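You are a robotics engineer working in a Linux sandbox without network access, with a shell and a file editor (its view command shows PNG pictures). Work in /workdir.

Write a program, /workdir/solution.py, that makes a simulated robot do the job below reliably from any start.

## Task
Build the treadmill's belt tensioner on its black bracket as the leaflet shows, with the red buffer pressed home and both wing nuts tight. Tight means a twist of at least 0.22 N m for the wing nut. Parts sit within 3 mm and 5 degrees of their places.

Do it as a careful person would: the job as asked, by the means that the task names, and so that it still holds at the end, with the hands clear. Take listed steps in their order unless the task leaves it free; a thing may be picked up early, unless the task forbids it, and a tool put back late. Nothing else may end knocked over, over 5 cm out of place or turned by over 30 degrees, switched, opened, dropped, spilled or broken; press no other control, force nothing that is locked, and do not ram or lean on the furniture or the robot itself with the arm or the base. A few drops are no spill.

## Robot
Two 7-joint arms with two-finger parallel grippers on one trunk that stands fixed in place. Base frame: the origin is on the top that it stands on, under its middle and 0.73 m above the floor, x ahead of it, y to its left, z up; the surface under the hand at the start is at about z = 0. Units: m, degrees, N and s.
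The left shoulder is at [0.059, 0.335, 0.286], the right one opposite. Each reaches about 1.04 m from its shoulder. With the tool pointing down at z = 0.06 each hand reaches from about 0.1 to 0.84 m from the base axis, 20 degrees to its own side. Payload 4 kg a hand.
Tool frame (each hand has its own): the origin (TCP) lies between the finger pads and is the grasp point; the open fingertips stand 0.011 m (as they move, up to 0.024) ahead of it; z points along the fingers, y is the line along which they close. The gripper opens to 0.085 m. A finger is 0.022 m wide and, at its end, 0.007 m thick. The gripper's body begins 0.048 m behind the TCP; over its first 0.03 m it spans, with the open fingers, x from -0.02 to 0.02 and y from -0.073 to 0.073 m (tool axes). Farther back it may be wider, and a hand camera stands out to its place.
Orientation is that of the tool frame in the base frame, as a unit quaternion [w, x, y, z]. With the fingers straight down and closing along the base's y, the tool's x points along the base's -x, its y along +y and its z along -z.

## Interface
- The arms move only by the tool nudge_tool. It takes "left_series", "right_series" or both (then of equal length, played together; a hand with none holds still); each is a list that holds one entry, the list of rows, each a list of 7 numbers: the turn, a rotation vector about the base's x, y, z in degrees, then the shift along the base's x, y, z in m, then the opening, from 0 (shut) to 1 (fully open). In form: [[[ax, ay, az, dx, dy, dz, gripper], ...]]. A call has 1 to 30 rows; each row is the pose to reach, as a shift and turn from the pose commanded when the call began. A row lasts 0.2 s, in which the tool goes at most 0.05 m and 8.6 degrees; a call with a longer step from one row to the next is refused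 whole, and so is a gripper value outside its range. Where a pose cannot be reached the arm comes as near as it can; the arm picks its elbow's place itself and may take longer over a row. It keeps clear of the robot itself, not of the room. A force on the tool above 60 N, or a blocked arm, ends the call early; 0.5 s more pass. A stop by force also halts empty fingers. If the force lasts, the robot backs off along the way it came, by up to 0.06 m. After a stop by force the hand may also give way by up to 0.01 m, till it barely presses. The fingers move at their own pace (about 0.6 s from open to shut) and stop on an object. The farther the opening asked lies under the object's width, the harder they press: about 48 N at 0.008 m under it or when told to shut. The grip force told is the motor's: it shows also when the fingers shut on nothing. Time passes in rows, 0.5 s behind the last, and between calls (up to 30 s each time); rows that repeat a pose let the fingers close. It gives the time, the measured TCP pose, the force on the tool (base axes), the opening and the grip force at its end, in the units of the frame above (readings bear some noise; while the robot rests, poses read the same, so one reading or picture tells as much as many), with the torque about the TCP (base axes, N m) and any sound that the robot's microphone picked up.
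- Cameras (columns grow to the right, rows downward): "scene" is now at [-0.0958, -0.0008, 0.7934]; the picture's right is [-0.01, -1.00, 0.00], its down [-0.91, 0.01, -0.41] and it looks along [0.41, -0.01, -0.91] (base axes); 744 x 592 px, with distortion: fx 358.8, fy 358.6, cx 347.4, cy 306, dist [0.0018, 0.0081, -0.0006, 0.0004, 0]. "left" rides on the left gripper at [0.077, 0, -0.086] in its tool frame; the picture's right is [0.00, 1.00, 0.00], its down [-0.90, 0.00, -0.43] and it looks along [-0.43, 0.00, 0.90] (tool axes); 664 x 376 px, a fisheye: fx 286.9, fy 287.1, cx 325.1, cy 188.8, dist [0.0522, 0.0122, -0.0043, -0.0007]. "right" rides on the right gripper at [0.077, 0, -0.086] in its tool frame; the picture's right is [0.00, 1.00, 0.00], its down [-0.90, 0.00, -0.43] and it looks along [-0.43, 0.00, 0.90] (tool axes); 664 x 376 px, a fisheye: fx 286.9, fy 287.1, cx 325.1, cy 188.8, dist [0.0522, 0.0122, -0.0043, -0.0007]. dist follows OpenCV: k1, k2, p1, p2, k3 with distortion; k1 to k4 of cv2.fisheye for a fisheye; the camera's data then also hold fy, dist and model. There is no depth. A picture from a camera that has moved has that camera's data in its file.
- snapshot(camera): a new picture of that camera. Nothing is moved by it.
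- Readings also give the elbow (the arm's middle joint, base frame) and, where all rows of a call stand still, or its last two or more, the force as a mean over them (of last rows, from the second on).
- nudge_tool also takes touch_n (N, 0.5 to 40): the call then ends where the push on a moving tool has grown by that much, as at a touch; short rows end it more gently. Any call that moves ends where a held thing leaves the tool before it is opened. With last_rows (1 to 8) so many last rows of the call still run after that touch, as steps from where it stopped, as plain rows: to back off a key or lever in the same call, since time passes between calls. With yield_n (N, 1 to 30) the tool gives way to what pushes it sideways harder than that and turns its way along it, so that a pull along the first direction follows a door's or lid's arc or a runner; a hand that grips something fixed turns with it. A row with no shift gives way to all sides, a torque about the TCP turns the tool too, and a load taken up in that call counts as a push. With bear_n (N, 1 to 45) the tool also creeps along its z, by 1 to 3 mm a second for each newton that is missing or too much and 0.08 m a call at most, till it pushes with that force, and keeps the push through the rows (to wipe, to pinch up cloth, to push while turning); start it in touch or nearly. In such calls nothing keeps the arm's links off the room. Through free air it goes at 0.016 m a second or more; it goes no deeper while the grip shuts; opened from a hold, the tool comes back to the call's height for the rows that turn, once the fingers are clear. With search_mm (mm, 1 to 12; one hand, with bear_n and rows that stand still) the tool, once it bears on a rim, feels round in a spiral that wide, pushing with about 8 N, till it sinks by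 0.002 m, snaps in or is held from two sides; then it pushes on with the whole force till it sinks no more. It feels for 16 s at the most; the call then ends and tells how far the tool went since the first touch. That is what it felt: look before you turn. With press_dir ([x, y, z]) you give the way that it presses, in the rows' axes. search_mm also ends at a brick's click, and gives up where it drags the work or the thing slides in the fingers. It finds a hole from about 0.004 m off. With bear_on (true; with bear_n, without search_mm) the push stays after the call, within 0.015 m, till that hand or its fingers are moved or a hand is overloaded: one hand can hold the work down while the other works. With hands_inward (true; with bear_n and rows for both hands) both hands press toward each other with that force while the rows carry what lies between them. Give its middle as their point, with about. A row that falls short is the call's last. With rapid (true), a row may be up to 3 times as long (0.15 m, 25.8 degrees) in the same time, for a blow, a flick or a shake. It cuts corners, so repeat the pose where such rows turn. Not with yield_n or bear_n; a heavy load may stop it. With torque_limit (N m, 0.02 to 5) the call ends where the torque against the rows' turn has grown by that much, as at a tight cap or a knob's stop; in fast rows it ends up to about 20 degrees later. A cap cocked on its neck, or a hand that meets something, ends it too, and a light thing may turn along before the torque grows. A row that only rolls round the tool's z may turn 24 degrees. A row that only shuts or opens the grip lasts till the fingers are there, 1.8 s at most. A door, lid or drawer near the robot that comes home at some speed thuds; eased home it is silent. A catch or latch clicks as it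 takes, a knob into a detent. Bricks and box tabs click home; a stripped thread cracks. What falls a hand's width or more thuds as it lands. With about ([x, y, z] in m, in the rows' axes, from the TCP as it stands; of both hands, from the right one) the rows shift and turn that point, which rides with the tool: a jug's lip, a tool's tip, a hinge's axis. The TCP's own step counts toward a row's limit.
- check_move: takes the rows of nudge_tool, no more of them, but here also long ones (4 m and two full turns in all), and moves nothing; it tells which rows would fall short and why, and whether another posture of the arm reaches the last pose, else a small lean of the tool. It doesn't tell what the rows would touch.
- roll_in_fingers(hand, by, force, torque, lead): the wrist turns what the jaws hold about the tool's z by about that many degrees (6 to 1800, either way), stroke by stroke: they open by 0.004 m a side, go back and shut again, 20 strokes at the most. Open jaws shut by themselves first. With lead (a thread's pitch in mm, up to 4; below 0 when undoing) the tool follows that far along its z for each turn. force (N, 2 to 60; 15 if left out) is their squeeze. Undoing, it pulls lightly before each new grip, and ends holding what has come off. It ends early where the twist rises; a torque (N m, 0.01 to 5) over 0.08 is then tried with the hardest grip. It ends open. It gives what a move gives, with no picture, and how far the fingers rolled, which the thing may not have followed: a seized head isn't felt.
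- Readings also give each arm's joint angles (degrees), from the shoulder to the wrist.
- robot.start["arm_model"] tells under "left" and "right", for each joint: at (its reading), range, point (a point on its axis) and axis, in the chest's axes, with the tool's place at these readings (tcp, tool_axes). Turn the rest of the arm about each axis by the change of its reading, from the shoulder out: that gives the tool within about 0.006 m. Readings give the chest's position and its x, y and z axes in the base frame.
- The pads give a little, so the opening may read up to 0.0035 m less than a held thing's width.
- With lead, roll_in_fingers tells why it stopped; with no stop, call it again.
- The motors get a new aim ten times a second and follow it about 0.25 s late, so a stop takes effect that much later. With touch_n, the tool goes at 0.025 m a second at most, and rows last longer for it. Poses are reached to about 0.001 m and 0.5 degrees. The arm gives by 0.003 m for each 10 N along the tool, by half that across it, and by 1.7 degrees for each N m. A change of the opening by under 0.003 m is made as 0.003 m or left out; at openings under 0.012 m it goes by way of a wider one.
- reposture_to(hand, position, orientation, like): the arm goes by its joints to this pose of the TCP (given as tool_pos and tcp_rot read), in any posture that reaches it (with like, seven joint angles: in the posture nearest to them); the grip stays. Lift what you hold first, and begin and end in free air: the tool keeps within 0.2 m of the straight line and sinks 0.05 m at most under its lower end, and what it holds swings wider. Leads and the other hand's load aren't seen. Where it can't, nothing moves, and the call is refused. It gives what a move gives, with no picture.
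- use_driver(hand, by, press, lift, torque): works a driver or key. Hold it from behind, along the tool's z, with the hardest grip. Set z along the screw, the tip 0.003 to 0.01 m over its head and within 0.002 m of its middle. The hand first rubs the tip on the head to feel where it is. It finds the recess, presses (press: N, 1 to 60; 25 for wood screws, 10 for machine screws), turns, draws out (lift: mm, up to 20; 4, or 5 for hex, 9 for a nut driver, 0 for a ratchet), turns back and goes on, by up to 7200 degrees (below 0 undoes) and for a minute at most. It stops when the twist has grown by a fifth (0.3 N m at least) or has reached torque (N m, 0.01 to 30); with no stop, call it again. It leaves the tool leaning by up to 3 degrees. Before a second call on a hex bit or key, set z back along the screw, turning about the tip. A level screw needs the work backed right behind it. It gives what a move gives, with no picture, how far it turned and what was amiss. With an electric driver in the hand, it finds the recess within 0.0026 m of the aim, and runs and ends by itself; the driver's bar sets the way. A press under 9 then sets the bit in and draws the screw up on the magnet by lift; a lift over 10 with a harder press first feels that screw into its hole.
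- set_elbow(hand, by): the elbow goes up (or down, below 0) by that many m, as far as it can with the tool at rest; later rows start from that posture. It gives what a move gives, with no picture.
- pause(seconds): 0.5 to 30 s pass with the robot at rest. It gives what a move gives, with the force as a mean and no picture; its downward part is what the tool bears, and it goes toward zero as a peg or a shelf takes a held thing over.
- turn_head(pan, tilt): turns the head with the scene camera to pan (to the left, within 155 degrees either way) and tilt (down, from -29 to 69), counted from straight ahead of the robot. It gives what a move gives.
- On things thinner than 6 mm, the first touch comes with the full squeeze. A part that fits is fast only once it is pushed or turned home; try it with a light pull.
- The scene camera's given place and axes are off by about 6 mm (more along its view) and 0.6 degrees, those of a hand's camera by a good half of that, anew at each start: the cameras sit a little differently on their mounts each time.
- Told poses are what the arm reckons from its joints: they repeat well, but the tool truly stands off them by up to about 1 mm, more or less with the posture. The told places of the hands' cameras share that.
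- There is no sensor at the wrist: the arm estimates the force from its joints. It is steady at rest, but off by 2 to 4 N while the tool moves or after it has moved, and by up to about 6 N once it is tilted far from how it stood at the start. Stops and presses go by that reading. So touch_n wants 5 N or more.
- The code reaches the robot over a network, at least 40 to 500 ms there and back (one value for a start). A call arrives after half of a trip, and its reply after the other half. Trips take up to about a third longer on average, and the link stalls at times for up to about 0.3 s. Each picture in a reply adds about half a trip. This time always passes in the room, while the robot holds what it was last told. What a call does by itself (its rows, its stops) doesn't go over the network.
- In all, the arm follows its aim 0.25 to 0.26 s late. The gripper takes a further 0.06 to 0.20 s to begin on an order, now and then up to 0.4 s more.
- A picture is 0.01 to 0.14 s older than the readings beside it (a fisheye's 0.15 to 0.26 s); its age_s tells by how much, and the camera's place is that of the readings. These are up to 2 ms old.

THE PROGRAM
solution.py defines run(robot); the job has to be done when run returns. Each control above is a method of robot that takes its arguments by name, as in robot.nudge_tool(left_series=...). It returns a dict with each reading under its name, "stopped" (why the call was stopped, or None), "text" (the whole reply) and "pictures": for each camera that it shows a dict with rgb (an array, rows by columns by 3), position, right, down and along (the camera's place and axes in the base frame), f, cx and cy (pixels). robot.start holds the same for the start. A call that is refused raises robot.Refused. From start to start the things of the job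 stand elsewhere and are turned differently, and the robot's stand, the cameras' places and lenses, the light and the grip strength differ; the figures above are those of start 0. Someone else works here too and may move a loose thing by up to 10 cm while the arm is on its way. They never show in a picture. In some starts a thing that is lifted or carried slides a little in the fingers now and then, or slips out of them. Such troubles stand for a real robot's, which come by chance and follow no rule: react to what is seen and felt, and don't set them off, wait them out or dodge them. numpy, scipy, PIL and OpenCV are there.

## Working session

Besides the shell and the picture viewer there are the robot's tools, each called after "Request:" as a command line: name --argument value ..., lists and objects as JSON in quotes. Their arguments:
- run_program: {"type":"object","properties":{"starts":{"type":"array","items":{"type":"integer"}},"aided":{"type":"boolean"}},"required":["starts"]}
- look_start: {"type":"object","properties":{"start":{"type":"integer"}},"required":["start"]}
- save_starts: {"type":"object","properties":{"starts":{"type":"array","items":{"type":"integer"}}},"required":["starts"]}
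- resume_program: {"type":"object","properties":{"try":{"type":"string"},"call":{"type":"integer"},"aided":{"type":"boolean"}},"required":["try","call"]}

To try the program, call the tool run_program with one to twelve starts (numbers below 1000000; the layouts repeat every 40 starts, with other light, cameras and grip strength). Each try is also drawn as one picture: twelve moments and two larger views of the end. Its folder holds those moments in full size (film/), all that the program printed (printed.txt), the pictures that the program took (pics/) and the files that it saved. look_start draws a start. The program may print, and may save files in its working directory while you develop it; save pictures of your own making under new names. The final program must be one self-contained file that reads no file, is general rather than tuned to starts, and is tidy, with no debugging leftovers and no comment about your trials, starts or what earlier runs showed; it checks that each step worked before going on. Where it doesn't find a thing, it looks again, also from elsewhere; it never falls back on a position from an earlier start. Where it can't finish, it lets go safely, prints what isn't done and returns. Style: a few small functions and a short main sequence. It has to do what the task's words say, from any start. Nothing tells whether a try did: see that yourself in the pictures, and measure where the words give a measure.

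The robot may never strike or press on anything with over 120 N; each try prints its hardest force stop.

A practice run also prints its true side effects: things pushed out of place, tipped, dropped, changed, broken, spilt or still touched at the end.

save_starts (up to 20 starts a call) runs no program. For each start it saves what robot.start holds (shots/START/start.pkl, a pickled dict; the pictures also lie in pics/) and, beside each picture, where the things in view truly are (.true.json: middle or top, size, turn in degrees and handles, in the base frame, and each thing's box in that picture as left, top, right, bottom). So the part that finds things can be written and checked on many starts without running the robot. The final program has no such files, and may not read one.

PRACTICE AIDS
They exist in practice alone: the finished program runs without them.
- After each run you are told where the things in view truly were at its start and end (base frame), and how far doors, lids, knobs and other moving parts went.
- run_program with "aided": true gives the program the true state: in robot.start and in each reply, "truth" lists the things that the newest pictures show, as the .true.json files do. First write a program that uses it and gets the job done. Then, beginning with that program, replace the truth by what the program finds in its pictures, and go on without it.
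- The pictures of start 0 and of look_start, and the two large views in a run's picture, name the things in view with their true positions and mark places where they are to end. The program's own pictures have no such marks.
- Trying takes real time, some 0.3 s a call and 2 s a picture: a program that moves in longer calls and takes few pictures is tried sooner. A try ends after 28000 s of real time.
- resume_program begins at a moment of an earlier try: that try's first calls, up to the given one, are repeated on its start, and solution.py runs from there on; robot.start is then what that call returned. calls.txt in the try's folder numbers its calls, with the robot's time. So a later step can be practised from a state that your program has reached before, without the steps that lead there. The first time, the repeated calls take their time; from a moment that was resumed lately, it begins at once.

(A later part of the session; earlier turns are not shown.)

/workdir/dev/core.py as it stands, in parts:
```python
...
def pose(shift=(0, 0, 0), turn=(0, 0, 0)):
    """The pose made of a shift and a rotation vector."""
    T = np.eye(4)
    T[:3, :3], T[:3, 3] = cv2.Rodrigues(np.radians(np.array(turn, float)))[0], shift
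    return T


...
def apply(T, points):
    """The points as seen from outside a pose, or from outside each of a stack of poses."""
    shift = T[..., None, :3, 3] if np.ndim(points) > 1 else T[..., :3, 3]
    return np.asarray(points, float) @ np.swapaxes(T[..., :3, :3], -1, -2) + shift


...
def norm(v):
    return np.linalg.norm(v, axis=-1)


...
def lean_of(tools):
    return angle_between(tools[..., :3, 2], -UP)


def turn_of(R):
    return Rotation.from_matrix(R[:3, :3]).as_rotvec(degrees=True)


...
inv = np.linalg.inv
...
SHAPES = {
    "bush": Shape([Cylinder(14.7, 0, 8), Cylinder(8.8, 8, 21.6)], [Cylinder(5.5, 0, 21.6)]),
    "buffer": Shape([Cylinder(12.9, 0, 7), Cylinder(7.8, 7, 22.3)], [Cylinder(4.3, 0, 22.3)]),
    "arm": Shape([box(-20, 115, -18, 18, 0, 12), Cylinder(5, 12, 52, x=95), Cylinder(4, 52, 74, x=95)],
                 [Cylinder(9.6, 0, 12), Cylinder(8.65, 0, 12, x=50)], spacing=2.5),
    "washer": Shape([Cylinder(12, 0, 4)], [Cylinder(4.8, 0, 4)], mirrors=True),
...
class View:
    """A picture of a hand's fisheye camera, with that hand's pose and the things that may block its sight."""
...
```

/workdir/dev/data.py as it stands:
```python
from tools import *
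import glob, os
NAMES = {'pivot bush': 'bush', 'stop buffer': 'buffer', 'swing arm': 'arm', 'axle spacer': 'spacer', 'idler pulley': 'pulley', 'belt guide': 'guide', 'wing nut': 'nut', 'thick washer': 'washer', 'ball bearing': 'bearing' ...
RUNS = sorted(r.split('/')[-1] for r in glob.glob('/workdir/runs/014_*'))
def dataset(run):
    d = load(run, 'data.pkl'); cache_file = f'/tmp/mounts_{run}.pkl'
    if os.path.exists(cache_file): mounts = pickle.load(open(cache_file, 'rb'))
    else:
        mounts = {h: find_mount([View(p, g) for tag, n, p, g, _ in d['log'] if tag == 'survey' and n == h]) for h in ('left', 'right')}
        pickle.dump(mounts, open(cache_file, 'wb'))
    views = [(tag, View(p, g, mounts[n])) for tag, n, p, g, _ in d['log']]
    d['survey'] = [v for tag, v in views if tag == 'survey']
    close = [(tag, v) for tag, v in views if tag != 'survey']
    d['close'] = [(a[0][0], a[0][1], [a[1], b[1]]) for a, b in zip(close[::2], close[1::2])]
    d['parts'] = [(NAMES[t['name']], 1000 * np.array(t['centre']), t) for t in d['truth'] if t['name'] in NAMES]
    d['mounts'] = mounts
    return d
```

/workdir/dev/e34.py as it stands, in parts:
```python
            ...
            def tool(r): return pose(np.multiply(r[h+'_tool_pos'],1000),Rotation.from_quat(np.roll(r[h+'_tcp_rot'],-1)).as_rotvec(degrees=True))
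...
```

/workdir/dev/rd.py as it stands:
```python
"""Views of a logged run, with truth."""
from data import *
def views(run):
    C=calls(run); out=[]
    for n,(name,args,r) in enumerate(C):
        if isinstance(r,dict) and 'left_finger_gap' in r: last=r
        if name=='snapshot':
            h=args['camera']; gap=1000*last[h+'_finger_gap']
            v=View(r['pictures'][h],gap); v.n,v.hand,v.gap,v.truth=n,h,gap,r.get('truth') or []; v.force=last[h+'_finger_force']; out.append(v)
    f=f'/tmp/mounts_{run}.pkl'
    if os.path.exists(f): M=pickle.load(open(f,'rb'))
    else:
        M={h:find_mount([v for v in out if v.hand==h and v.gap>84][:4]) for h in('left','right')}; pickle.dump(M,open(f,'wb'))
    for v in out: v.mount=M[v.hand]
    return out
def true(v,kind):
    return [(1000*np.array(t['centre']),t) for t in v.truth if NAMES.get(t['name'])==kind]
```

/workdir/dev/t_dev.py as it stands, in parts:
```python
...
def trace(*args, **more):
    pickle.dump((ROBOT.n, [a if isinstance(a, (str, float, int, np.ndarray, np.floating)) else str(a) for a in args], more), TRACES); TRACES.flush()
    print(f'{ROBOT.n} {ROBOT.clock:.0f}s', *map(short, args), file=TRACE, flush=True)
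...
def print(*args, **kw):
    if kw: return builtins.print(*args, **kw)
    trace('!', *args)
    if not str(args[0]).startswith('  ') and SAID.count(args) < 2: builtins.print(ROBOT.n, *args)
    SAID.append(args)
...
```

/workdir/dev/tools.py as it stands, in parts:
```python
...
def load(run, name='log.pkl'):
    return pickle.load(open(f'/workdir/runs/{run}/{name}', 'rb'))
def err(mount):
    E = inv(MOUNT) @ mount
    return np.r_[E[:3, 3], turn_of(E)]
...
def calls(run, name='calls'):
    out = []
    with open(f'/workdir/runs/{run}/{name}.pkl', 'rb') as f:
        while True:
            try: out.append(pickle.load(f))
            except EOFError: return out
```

```bash
cd /workdir && export OMP_NUM_THREADS=1 && cat > dev/h1.py <<'E'
"""Collects the held-part records with truth."""
from rd import *
import glob
out=[]
for f in sorted(glob.glob('/workdir/runs/02[1245]*/trace.pkl')):
    run=f.split('/')[-2]; V=views(run); prev=None
    for n,a,m in calls(run,'trace'):
        if a[0]!='held' or 'squeeze' not in m: continue
        kind=a[1]; vs=[v for v in V if v.n<=n][-2:]; vs=[v for v in vs if v.hand==vs[-1].hand and v.force>1.5 and abs(v.gap-vs[-1].gap)<2]
        if not vs: continue
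        est=apply(vs[-1].tool@m['grip'],SHAPES[kind].middle); es=[]
        for v in vs:
            ts=[apply(inv(v.tool),c) for c,t in true(v,kind)]; ts=[t for t in ts if norm(t-apply(m['grip'],SHAPES[kind].middle))<16]
            es+=ts[:1]
        if not es: continue
        for v in vs: v.rgb=np.uint8(v.rgb*255+.5)
        out.append(dict(run=run,n=n,kind=kind,views=vs,grip=m['grip'],squeeze=m['squeeze'],true=np.mean(es,0),fits=a[2:],lean=lean_of(vs[-1].tool)))
pickle.dump(out,open('/tmp/held.pkl','wb')); print(len(out))
E
time dev/py h1.py; cat > dev/h2.py <<'E'
from tools import *
R=pickle.load(open('/tmp/held.pkl','rb'))
for r in R:
    mid=SHAPES[r['kind']].middle; g=r['grip']; f=r['fits']; k=int(np.argmax(f[1::2])); T=g@f[2*k]
    d=r['true']-apply(g,mid); e=apply(T,mid)-r['true']
    if k or abs(d[2])>2.6 or abs(e[0])>3.2: print(r['run'][1:3],r['run'][9:],r['n'],r['kind'],f"lean {r['lean']:.0f} true-prior",d.round(1),'chosen',k,'err',e.round(1),np.round(f[1::2],2))
E
dev/py h2.py
```

```text
638
21 125 670 bearing lean 1 true-prior [-0.7 -0.3 -0.2] chosen 1 err [-0.6  0.4  2.5] [0.59 0.6  0.53]
21 125 715 bearing lean 8 true-prior [ 1.1 -0.6 -2.7] chosen 0 err [-1.3  0.4  2.7] [0.79 0.53 0.54]
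21 127 665 guide lean 60 true-prior [-2.4 -0.1  1.9] chosen 1 err [-0.2 -0.4  0.7] [0.65 0.74 0.67]
21 132 437 bearing lean 1 true-prior [ 0.4  0.2 -0.4] chosen 1 err [-0.9 -0.2  1.7] [0.67 0.69 0.62]
21 135 571 bearing lean 0 true-prior [ 1.2  0.5 -0.2] chosen 1 err [-1.8 -0.4  1.7] [0.7  0.7  0.64]
21 136 529 bearing lean 0 true-prior [1.5 0.2 1.6] chosen 1 err [-1.1 -0.3  2.3] [0.38 0.6  0.53]
21 136 842 guide lean 20 true-prior [-0.8  0.5  0.3] chosen 1 err [-0.6 -0.5  2.9] [0.68 0.71 0.64]
22 162 149 arm lean 0 true-prior [-0.7  0.2  2.6] chosen 1 err [-1.1 -0.2  1.5] [0.63 0.68 0.61]
22 184 799 guide lean 0 true-prior [ 0.1 -0.1  7.9] chosen 2 err [-1.  -0.   0.6] [ 0.32 -0.15  0.61]
22 188 845 nut lean 0 true-prior [-4.2 -0.7 -0.8] chosen 0 err [3.6 0.6 0.8] [0.56 0.56 0.5 ]
24 128 336 spacer lean 0 true-prior [-2.6  1.3 -0.4] chosen 1 err [-3.7 -1.4  6.7] [0.47 0.54 0.47]
25 234 322 spacer lean 10 true-prior [-0.5  0.1  0.9] chosen 1 err [-3.6 -0.1  6. ] [0.59 0.59 0.52]
25 235 92 buffer lean 0 true-prior [-5.5 -0.3 -1.2] chosen 1 err [ 0.5 -0.   4.9] [0.33 0.46 0.39]
25 235 564 pulley lean 14 true-prior [-2.   0.   4.8] chosen 0 err [ 3.2  0.1 -4. ] [0.58 0.54 0.47]
25 235 704 nut lean 63 true-prior [-5.2 -0.7  0. ] chosen 1 err [0.2 0.7 2.6] [0.29 0.5  0.43]
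25 235 732 nut lean 0 true-prior [-5.6 -0.6 -0.7] chosen 1 err [0.2 0.4 2.6] [0.5  0.56 0.5 ]
real	2m56.540s
user	2m48.219s
sys	0m5.401s
```

```bash
cd /workdir && export OMP_NUM_THREADS=1 && cat > dev/h3.py <<'E'
from tools import *
from collections import defaultdict
R=pickle.load(open('/tmp/held.pkl','rb')); D=defaultdict(list); M={}
for r in R:
    mid=SHAPES[r['kind']].middle; g=r['grip']; f=r['fits']; T=g@f[0]
    key=r['run'][1:3]+r['run'][9:],r['views'][0].hand[0]; M[key]=err(r['views'][0].mount)
    D[key].append(np.r_[r['true']-apply(g,mid),r['true']-apply(T,mid),f[1]])
rows=[(k,np.median(D[k],0),len(D[k])) for k in D if len(D[k])>2]
print('all',np.std([m for k,m,n in rows],0),np.mean([m for k,m,n in rows],0))
for k,m,n in sorted(rows,key=lambda r:-abs(r[1][0]))[:9]: print(k,n,m.round(1),'mount',M[k].round(1))
for r in R:
    if r['run']=='025_start235': print(r['n'],r['kind'],r['views'][0].hand,apply(r['grip'],SHAPES[r['kind']].middle).round(1),r['true'].round(1),round(r['fits'][1],2))
E
dev/py h3.py
```

```text
all [0.93 0.5  0.28 0.76 0.5  0.29 0.06] [-0.7   0.01  0.02 -0.52  0.05 -0.07  0.72]
('25235', 'r') 4 [-5.3 -0.5 -0.9 -5.4 -0.4 -1.   0.4] mount [3.4 3.8 0.2 0.1 0.2 0. ]
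('22188', 'l') 9 [-3.6 -0.2 -0.8 -2.  -0.1 -1.   0.7] mount [-1.5  3.8  3.8  0.2  0.1 -0.1]
('25238', 'l') 5 [-2.5 -0.7 -0.2 -2.1 -0.9  0.1  0.7] mount [ 1.6 -1.9 -3.   0.1 -0.3  0.2]
('24125', 'l') 7 [-2.4 -0.3 -0.1 -1.6 -0.1 -0.2  0.8] mount [-2.8  0.6  2.8 -0.2  0.3  0.1]
('21136', 'l') 7 [-2.  -0.3  0.3 -1.2 -0.2  0.   0.6] mount [-0.3  0.6 -4.2  0.  -0.3 -0.1]
('21124', 'l') 5 [-2.  -0.8 -0.2 -1.3 -0.8 -0.3  0.7] mount [-0.3  0.1  0.9  0.  -0.1 -0.3]
('25234', 'l') 6 [-1.9 -0.3 -0.3 -1.  -0.3 -0.2  0.6] mount [ 1.  -4.   0.7  0.1  0.1  0.1]
('21125', 'l') 12 [-1.8 -0.4 -0.2 -1.2 -0.3 -0.5  0.8] mount [-2.8  0.6  2.8 -0.2  0.3  0.1]
('21127', 'l') 6 [-1.7  0.3 -0.2 -1.2  0.4 -0.2  0.7] mount [-1.8  1.6  4.9  0.2 -0.2  0.2]
56 bush right [ 0.1  0.  13.1] [-4.8 -0.4 12. ] 0.79
92 buffer right [ 0.   0.  22.6] [-5.4 -0.3 21.3] 0.33
155 arm left [-42.5  -0.  -12.9] [-41.4  -0.6 -12.2] 0.86
244 washer left [ 0.  -0.  22.1] [-1.7 -0.1 21.7] 0.77
273 nut left [-4.5  0.  15.5] [-5.   0.8 15.6] 0.73
301 nut left [-0.   0.  15.4] [-0.5  0.2 14.3] 0.46
395 spacer left [ 0.  -0.  19.6] [-2.1  0.1 19.4] 0.73
434 bearing left [-0.1  0.  23.5] [-0.8 -0.  23.4] 0.75
564 pulley left [-2.4  0.  19.9] [-4.4  0.  24.7] 0.58
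638 bearing left [-0.  -0.  23.2] [-0.8 -0.2 23.2] 0.74
677 washer left [-0. -0. 22.] [-1.2 -0.3 21.6] 0.73
704 nut right [-1.  -0.  14.9] [-6.2 -0.7 15. ] 0.29
732 nut right [-0.   0.  15.8] [-5.6 -0.6 15.1] 0.5
```

```bash
cd /workdir && export OMP_NUM_THREADS=1 && cat > dev/h4.py <<'E'
from tools import *
import glob
rows=[]
for f in sorted(glob.glob('/workdir/runs/02[1245]*/calls.pkl')):
    r=pickle.load(open(f,'rb'))[2]
    for h in ('left','right'):
        T=pose(np.multiply(r[h+'_tool_pos'],1000),Rotation.from_quat(np.roll(r[h+'_tcp_rot'],-1)).as_rotvec(degrees=True))
        v=View(r['pictures'][h],85); E=inv(T)@v.tool; rows.append((f.split('/')[-2][1:],h[0],np.r_[E[:3,3],turn_of(E)],r['pictures'][h]['f'],r['pictures'][h]['rgb'].shape))
A=np.array([r[2] for r in rows]); print(A.mean(0),A.std(0),abs(A).max(0),{r[4] for r in rows})
for r in rows:
    if '235' in r[0] or '188' in r[0]: print(r)
C=calls('025_start235')
for n in (76,92,704):
    r=C[n-1][2] if 'right_tool_pos' in C[n-1][2] else C[n-2][2]; h='right'
    T=pose(np.multiply(r[h+'_tool_pos'],1000),Rotation.from_quat(np.roll(r[h+'_tcp_rot'],-1)).as_rotvec(degrees=True))
    v=View(C[n][2]['pictures'][h],85); E=inv(T)@v.tool; print(n,E[:3,3],turn_of(E),[(t['name'],t['centre']) for t in C[n][2]['truth'] if 'buffer' in t['name']],T[:3,3],T[:3,0])
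E
dev/py h4.py
```

```text
[ 0.04 -0.02 -0.05  0.01 -0.    0.01] [0.4  0.29 0.22 0.05 0.06 0.07] [2.28 0.82 0.98 0.13 0.15 0.16] {(376, 664, 3)}
('22_start188', 'l', array([ 2.28, -0.24,  0.98,  0.01, -0.02,  0.03]), 286.9, (376, 664, 3))
('22_start188', 'r', array([ 0.01,  0.03, -0.19, -0.04,  0.01, -0.03]), 286.9, (376, 664, 3))
('25_start235', 'l', array([-0.07, -0.2 ,  0.06, -0.04,  0.05, -0.1 ]), 286.9, (376, 664, 3))
('25_start235', 'r', array([ 2.05,  0.17,  0.76, -0.06, -0.03, -0.03]), 286.9, (376, 664, 3))
76 [ 2.43 -0.13  0.56] [-0.01  0.13 -0.1 ] [('stop buffer', [0.158, 0.147, 0.012])] [157.7 148.7  54.8] [ 0.19  0.98 -0.  ]
92 [ 1.9  -0.1   0.57] [ 0.    0.02 -0.07] [('stop buffer', [0.25, 0.054, 0.075])] [251.7  56.7  97.2] [0.5  0.87 0.  ]
704 [ 1.69 -0.28  0.28] [ 0.11 -0.03  0.03] [('stop buffer', [0.288, 0.069, 0.027])] [398.5  61.5  54.9] [0.1  0.44 0.89]
```

```bash
cd /workdir && export OMP_NUM_THREADS=1 && cat > dev/h5.py <<'E'
from tools import *
import glob
def tool(r,h): return pose(np.multiply(r[h+'_tool_pos'],1000),Rotation.from_quat(np.roll(r[h+'_tcp_rot'],-1)).as_rotvec(degrees=True))
rows=[]
for f in sorted(glob.glob('/workdir/runs/02[245]*/calls.pkl')):
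    run=f.split('/')[-2]; C=calls(run); D={'left':[],'right':[]}
    for name,args,r in C:
        if isinstance(r,dict) and 'left_tool_pos' in r: last=r
        if name=='snapshot':
            h=args['camera']; E=inv(tool(last,h))@View(r['pictures'][h],85).tool; D[h].append(np.r_[E[:3,3],turn_of(E)])
    for h in D:
        E=inv(tool(C[0][2],h))@View(C[0][2]['pictures'][h],85).tool
        rows.append((run[1:],h[0],np.r_[E[:3,3],turn_of(E)],np.mean(D[h],0),np.std(D[h],0)))
A,B,S=(np.array([r[k] for r in rows]) for k in (2,3,4))
print('start sd',A.std(0),'mean sd',B.std(0),'diff',(A-B).mean(0),(A-B).std(0),'within',S.mean(0))
for r in rows:
    if abs(r[3][:3]).max()>.3 or abs(r[2][:3]).max()>.6: print(r[0],r[1],r[2],r[3])
r=C[0][2]; print(r['left_tool_pos'],r['left_tcp_rot'],{k:v for k,v in r['pictures']['left'].items() if k!='rgb'}); print(C[-1][0],[ (n,list(r)) for n,a,r in C if n=='snapshot'][0])
E
dev/py h5.py
```

```text
start sd [0.43 0.3  0.25 0.06 0.05 0.07] mean sd [0.34 0.23 0.17 0.03 0.04 0.05] diff [-0.06  0.02  0.03  0.02 -0.01  0.  ] [0.36 0.47 0.19 0.08 0.08 0.04] within [0.22 0.21 0.17 0.05 0.05 0.04]
22_start170 l [-0.4  -0.17 -0.38 -0.02 -0.02  0.08] [ 0.15 -0.37 -0.17  0.01 -0.01  0.04]
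22_start171 l [-0.04  0.82  0.04 -0.01 -0.01  0.1 ] [-0.35 -0.51 -0.    0.   -0.02  0.07]
22_start182 l [ 0.21 -0.64  0.32 -0.04  0.05  0.07] [ 0.31  0.14  0.02  0.   -0.04  0.06]
22_start183 l [-0.35  0.3  -0.02  0.01  0.06  0.03] [ 0.08 -0.32 -0.23 -0.03 -0.02 -0.  ]
22_start184 l [-0.24 -0.65 -0.34  0.04 -0.03  0.02] [ 0.4   0.03 -0.11 -0.01  0.03  0.08]
22_start188 l [ 2.28 -0.24  0.98  0.01 -0.02  0.03] [ 1.64  0.22  0.72 -0.   -0.01 -0.  ]
22_start192 l [-0.5   0.18  0.1  -0.01 -0.    0.01] [ 0.34 -0.02 -0.13 -0.03 -0.01 -0.  ]
22_start199 l [ 0.34  0.27  0.13  0.05  0.02 -0.07] [-0.24  0.33 -0.07 -0.04  0.04 -0.04]
24_start125 l [ 0.01 -0.33  0.02  0.05 -0.06  0.11] [ 0.41 -0.14  0.03  0.05  0.03  0.08]
24_start128 l [-0.37 -0.19  0.03 -0.05  0.06  0.04] [ 0.13 -0.38 -0.02 -0.03 -0.01 -0.03]
24_start200 l [-0.27  0.26 -0.17 -0.03 -0.05  0.09] [ 0.01 -0.46 -0.13  0.01  0.02  0.04]
24_start219 l [ 0.49  0.17 -0.2   0.13  0.04  0.04] [-0.3   0.06  0.02 -0.02  0.03  0.09]
24_start221 l [ 0.05  0.47 -0.15  0.02  0.04  0.12] [-0.29 -0.35 -0.17 -0.02  0.01  0.06]
24_start225 l [-0.52  0.22 -0.01 -0.06 -0.08  0.05] [-0.05 -0.46 -0.22  0.03 -0.01  0.04]
24_start226 l [ 0.06 -0.13 -0.24 -0.01 -0.03 -0.12] [ 0.31 -0.03 -0.17  0.02 -0.02 -0.11]
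24_start227 l [ 0.25 -0.35  0.04  0.03  0.03 -0.12] [ 0.25  0.47 -0.05 -0.05 -0.01 -0.09]
25_start202 l [-0.21  0.05  0.3   0.09 -0.08  0.01] [ 0.05 -0.44  0.19 -0.02  0.06  0.  ]
25_start212 l [-0.05  0.38  0.24 -0.   -0.08  0.04] [-0.06 -0.36 -0.11 -0.02  0.04  0.05]
25_start220 l [ 0.34 -0.03  0.24 -0.05  0.03  0.08] [-0.17  0.33 -0.02  0.01 -0.02  0.02]
25_start229 l [ 0.36  0.74  0.45 -0.04  0.11  0.05] [-0.43 -0.28 -0.05  0.   -0.08  0.04]
25_start230 l [-0.34  0.36 -0.24  0.02 -0.03 -0.06] [-0.03 -0.3  -0.12 -0.02  0.01 -0.04]
25_start232 l [-0.54  0.32  0.06  0.02 -0.03  0.03] [ 0.09 -0.56 -0.01 -0.01  0.02  0.05]
25_start234 l [-0.18 -0.43 -0.18  0.05 -0.1  -0.07] [ 0.48  0.09  0.01  0.02  0.   -0.01]
25_start235 l [-0.07 -0.2   0.06 -0.04  0.05 -0.1 ] [-0.01  0.41 -0.13  0.02 -0.01 -0.05]
25_start235 r [ 2.05  0.17  0.76 -0.06 -0.03 -0.03] [ 2.    0.05  0.84  0.02  0.03 -0.06]
25_start236 l [-0.27 -0.33  0.06 -0.01 -0.06 -0.04] [ 0.41  0.31 -0.    0.02  0.09 -0.02]
25_start237 l [-0.35 -0.35 -0.24 -0.05 -0.03  0.09] [ 0.22 -0.37 -0.2   0.02 -0.03  0.06]
25_start238 l [ 0.08 -0.6  -0.01  0.01  0.03 -0.06] [ 0.31  0.47  0.04 -0.02  0.    0.01]
[0.4684, 0.2763, 0.3028] [0.001, 0.0, 1.0, -0.001] {'position': array([0.39, 0.28, 0.39]), 'right': array([-0.,  1., -0.]), 'down': array([0.9 , 0.  , 0.43]), 'along': array([ 0.43, -0.  , -0.9 ]), 'f': 286.9, 'cx': 325.1, 'cy': 188.8, 'fy': 287.1, 'dist': array([ 0.05,  0.01, -0.  , -0.  ]), 'model': 'fisheye', 'age_s': 0.241}
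nudge_tool ('snapshot', ['stopped', 'text', 'taken', 'truth', 'pictures'])
```

```bash
cd /workdir && ls && wc -l src/*.py && cat dev/build.sh && cat src/a_geom.py src/b_shapes.py src/c_parts.py
```

```text
__pycache__
bak
dev
pics
runs
shots
solution.py
src
start0
  105 src/a_geom.py
  133 src/b_shapes.py
   26 src/c_parts.py
  109 src/d_view.py
   90 src/e_fit.py
   76 src/f_room.py
  177 src/g_hand.py
  191 src/h_find.py
  167 src/i_plan.py
  107 src/j_table.py
   99 src/k_take.py
  103 src/l_place.py
  150 src/m_fasten.py
   35 src/n_main.py
 1568 total
#!/bin/bash
# build.sh [tails]: with tails = development build; without = clean build (trace lines dropped)
cd /workdir
python3 - "$@" <<'PY'
import sys, glob, re
parts = [open(f).read().strip('\n') for f in sorted(glob.glob('src/*.py'))]
core = '\n\n\n'.join(parts) + '\n'
open('dev/core.py', 'w').write(core)
clean = re.sub(r'(?m)^ *trace\(.*\n', '', core)
open('dev/clean.py', 'w').write(clean)
open('solution.py', 'w').write(core + ''.join('\n\n' + open(f'dev/{t}.py').read() for t in sys.argv[1:]) if sys.argv[1:] else clean)
PY
python3 -m py_compile solution.py dev/clean.py && wc -l solution.py && grep -nE '^.{121,}$' dev/clean.py
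"""Builds the treadmill's belt tensioner on its bracket, in the order of the leaflet.

Lengths are in mm and angles in degrees; a pose is a 4 x 4 matrix in the base frame. Parts are found by
fitting their shapes to the pictures of the hand cameras.
"""
import copy
from collections import namedtuple
from functools import cache, cached_property, reduce
from itertools import islice, pairwise, product

import cv2
import numpy as np
from scipy import ndimage
from scipy.spatial.transform import Rotation


class Trouble(Exception):
    """A step did not work out."""


# ------------------------------------------------------------------------------------------------ poses

def pose(shift=(0, 0, 0), turn=(0, 0, 0)):
    """The pose made of a shift and a rotation vector."""
    T = np.eye(4)
    T[:3, :3], T[:3, 3] = cv2.Rodrigues(np.radians(np.array(turn, float)))[0], shift
    return T


def rot_x(angle):
    return pose(turn=(angle, 0, 0))


def rot_y(angle):
    return pose(turn=(0, angle, 0))


def rot_z(angle):
    return pose(turn=(0, 0, angle))


def lifted(T, height):
    return pose((0, 0, height)) @ T


def placed(T, position):
    """The pose turned like T that stands at the given position."""
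    T = T.copy()
    T[:3, 3] = position
    return T


def apply(T, points):
    """The points as seen from outside a pose, or from outside each of a stack of poses."""
    shift = T[..., None, :3, 3] if np.ndim(points) > 1 else T[..., :3, 3]
    return np.asarray(points, float) @ np.swapaxes(T[..., :3, :3], -1, -2) + shift


def chain(*stacks):
    """All products of one pose out of each stack."""
    return reduce(lambda a, b: (a[:, None] @ b).reshape(-1, 4, 4), (np.reshape(stack, (-1, 4, 4)) for stack in stacks))


def dot(a, b):
    return (a * b).sum(-1)


def norm(v):
    return np.linalg.norm(v, axis=-1)


def unit(v):
    return v / (norm(v)[..., None] + 1e-9)


def angle_between(a, b):
    return np.degrees(np.arccos(np.clip(dot(unit(a), unit(b)), -1, 1)))


def lean_of(tools):
    return angle_between(tools[..., :3, 2], -UP)


def turn_of(R):
    return Rotation.from_matrix(R[:3, :3]).as_rotvec(degrees=True)


def heading(v):
    return np.degrees(np.arctan2(v[1], v[0]))


def wrap(angle):
    return (angle + 180) % 360 - 180


def swing(a, b):
    """The shortest rotation vector that takes direction a to direction b."""
    return unit(np.cross(a, b)) * angle_between(a, b)


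inv = np.linalg.inv
UP = np.array([0.0, 0.0, 1.0])
DOWN = rot_y(180)
SIDEWAYS = pose(turn=120 * unit(np.ones(3)))

# ----------------------------------------------------------------------------------------------- shapes

def line(a, b, spacing):
    """Points along a straight edge, and their tangents."""
    along = np.subtract(b, a, dtype=float)
    count = max(2, int(norm(along) / spacing))
    return a + (np.arange(count)[:, None] + 0.5) / count * along, np.tile(unit(along), (count, 1))


def circle(radius, z, spacing):
    angles = np.linspace(0, 2 * np.pi, max(12, int(2 * np.pi * radius / spacing)), endpoint=False)
    c, s = np.cos(angles), np.sin(angles)
    return np.c_[radius * c, radius * s, z + 0 * c], np.c_[-s, c, 0 * c]


def joined(edges, frame=np.eye(4)):
    points, tangents = (np.vstack(part) for part in zip(*edges))
    return apply(frame, points), tangents @ frame[:3, :3].T


class Cylinder:
    def __init__(self, radius, z0, z1, x=0, y=0):
        self.radius, self.z0, self.z1, self.frame = radius, z0, z1, pose((x, y, 0))
        self.corners = joined([circle(radius, z, radius / 4) for z in (z0, z1)], self.frame)[0]

    def distance(self, points):
        p = points - self.frame[:3, 3]
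        return np.maximum(norm(p[..., :2]) - self.radius, np.maximum(self.z0 - p[..., 2], p[..., 2] - self.z1))

    def span(self, points, rays):
        """How far along the rays from the points the solid begins and ends."""
        p, square = points - self.frame[:3, 3], (rays[:, :2] ** 2).sum(1) + 1e-9
        nearest = -(p[:, :2] * rays[:, :2]).sum(1) / square
        half = np.sqrt(np.maximum(nearest ** 2 - ((p[:, :2] ** 2).sum(1) - self.radius ** 2) / square, 0))
        ends = np.sort([(z - p[:, 2]) / (rays[:, 2] + 1e-9) for z in (self.z0, self.z1)], 0)
        return np.maximum(nearest - half, ends[0]), np.minimum(nearest + half, ends[1])

    def edges(self, eye, spacing):
        """Both rims, and the two lines that bound the mantle as seen from the eye."""
        edges = [circle(self.radius, z, spacing) for z in (self.z0, self.z1)]
        x, y, _ = eye - self.frame[:3, 3]
        if np.hypot(x, y) > self.radius:
            for side in (-1, 1):
                angle = np.arctan2(y, x) + side * np.arccos(self.radius / np.hypot(x, y))
                foot = self.radius * np.array([np.cos(angle), np.sin(angle), 0])
                edges.append(line(foot + self.z0 * UP, foot + self.z1 * UP, spacing))
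        return joined(edges, self.frame)


class Prism:
    """A convex outline, given counterclockwise, drawn out from z0 to z1 of a frame."""

    def __init__(self, outline, z0, z1, frame=np.eye(4)):
        self.low, self.high = (apply(frame, [(x, y, z) for x, y in outline]) for z in (z0, z1))
        self.corners = np.vstack([self.low, self.high])
        up = frame[:3, 2]
        self.normals = np.vstack([unit(np.cross(np.roll(self.low, -1, 0) - self.low, up)), -up, up])
        self.offsets = (self.normals * np.vstack([self.low, self.low[0], self.high[0]])).sum(1)
        self.lines = {}

    def distance(self, points):
        return (points @ self.normals.T - self.offsets).max(-1)

    def span(self, points, rays):
        slopes = rays @ self.normals.T + 1e-9
        crossings = (self.offsets - points @ self.normals.T) / slopes
        return np.where(slopes < 0, crossings, -1e9).max(1), np.where(slopes > 0, crossings, 1e9).min(1)

    def edges(self, eye, spacing):
        if spacing not in self.lines:
            ends = [*zip(self.low, np.roll(self.low, -1, 0)), *zip(self.high, np.roll(self.high, -1, 0))]
            ends += zip(self.low, self.high) if len(self.low) == 4 else []
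            self.lines[spacing] = joined([line(a, b, spacing) for a, b in ends])
        return self.lines[spacing]


def box(x0, x1, y0, y1, z0, z1, frame=np.eye(4)):
    return Prism([(x0, y0), (x1, y0), (x1, y1), (x0, y1)], z0, z1, frame)


class Shape:
    """Solids less their bores. Marks are circles (radius, z) on the surface; sides that mirror show no edges."""

    def __init__(self, solids, bores=(), marks=(), spacing=1.5, mirrors=False):
        self.solids, self.bores, self.marks, self.spacing, self.mirrors = solids, bores, marks, spacing, mirrors
        self.corners = np.vstack([solid.corners for solid in solids])
        self.middle = (self.corners.min(0) + self.corners.max(0)) / 2
        self.radius = norm(self.corners - self.middle).max()

    def distance(self, points):
        return np.min([solid.distance(points) for solid in self.solids], 0)

    @cached_property
    def points(self):
        """Points spread through the whole shape."""
        lattice = np.array(list(product(*np.linspace(self.corners.min(0), self.corners.max(0), 12).T)))
        return np.vstack([self.corners[::2], lattice[self.distance(lattice) < 0.1]])

    def hides(self, points, eye):
        """Which of the points cannot be seen from the eye."""
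        rays = unit(eye - points)
        hollows, through = [bore.span(points, rays) for bore in self.bores], 0
        for solid in self.solids:
            begin, end = solid.span(points, rays)
            begin, end = np.maximum(begin, 0), np.minimum(end, norm(eye - points))
            through = through + np.maximum(end - begin, 0)
            for a, b in hollows:
                through = through - np.maximum(np.minimum(end, b) - np.maximum(begin, a), 0)
        return through > 0.3

    def edges(self, eye):
        """The points of the edges that can be seen from the eye, and their tangents."""
        points, tangents = joined([solid.edges(eye, self.spacing) for solid in (*self.solids, *self.bores)]
                                  + [circle(radius, z, self.spacing) for radius, z in self.marks])
        keep = ~self.hides(points, eye)
        for bore in self.bores:
            keep &= bore.distance(points) > -0.1
        if self.mirrors and abs(unit(eye - self.middle)[2]) > 0.5:
            keep &= (points - self.middle)[:, 2] * np.sign((eye - self.middle)[2]) > self.middle[2] - 0.1
        return points[keep], tangents[keep]


class Group:
    """Placed shapes that move as one, taken in the frame of a pose."""

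    def __init__(self, things, frame):
        self.members = [(shape, inv(frame) @ T) for shape, T in things]
        self.middle = self.members[0][0].middle

    def edges(self, eye):
        points, tangents = joined([joined([shape.edges(apply(inv(T), eye))], T) for shape, T in self.members])
        keep = ~np.any([shape.hides(apply(inv(T), points), apply(inv(T), eye)) for shape, T in self.members], 0)
        return points[keep], tangents[keep]
# ------------------------------------------------------------------------------------------------ parts

WING = [(7.3, 1.7), (12, 3.4), (19.6, 11.2), (19.1, 17.6), (17.2, 20), (11.6, 19.3), (7.3, 11.3)]
SHAPES = {
    "bush": Shape([Cylinder(14.7, 0, 8), Cylinder(8.8, 8, 21.6)], [Cylinder(5.5, 0, 21.6)]),
    "buffer": Shape([Cylinder(12.9, 0, 7), Cylinder(7.8, 7, 22.3)], [Cylinder(4.3, 0, 22.3)]),
    "arm": Shape([box(-20, 115, -18, 18, 0, 12), Cylinder(5, 12, 52, x=95), Cylinder(4, 52, 74, x=95)],
                 [Cylinder(9.6, 0, 12), Cylinder(8.65, 0, 12, x=50)], spacing=2.5),
    "washer": Shape([Cylinder(12, 0, 4)], [Cylinder(4.8, 0, 4)], mirrors=True),
    "nut": Shape([Cylinder(8, 0, 10)] + [Prism(WING, -1.75, 1.75, rot_z(a) @ rot_x(90)) for a in (0, 180)],
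                 [Cylinder(4.5, 0, 10)], spacing=1.2),
    "spacer": Shape([Cylinder(9, 0, 12)], [Cylinder(5.7, 0, 12)], spacing=1.2),
    "bearing": Shape([Cylinder(14.5, 0, 9)], [Cylinder(5.6, 0, 9)], list(product((7.5, 12.7), (0, 9))), mirrors=True),
    "pulley": Shape([Cylinder(27.5, 0, 2.5), Cylinder(24, 2.5, 25.5), Cylinder(27.5, 25.5, 28)],
                    [Cylinder(15.5, 0, 9), Cylinder(8, 9, 19), Cylinder(15.5, 19, 28)], spacing=2.5),
    "guide": Shape([box(-9, 9, -36, 36, 0, 62)], [Cylinder(3.4, 0, 26, y=y) for y in (-24, 24)], spacing=2.5),
    "bracket": Shape([Cylinder(5, 0, 20), Cylinder(4, 20, 43), Cylinder(4, 0, 21, x=50),
                      box(85.5, 110.5, -15, 15, 0, 8), *(Cylinder(3, 0, 25, x=138, y=y) for y in (24, -24))]),
}
FREE_MIDDLE = (55, 130, 0)
PLATE = Shape([box(-40, 150, -50, 50, -8, 0)], spacing=5)
BOARD = Shape([box(-265, 375, -70, 240, -17, -8), *(box(x - 4, x + 4, 30, 70, -8, 0) for x in (-100, -200)),
               *(box(7.5, 102.5, y - 5, y + 5, -8, -2) for y in (-56, 56)),
               *(box(x - 5, x + 5, -25, 25, -8, -2) for x in (-46, 156)),
               *(Cylinder(radius, z0, z1, x, y) for x, y in ((-95, 130), (200, 130), (275, 135), (275, -30), (210, -30))
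                 for radius, z0, z1 in ((8, -8, 0), (3.5, 0, 4)))], spacing=5)
```

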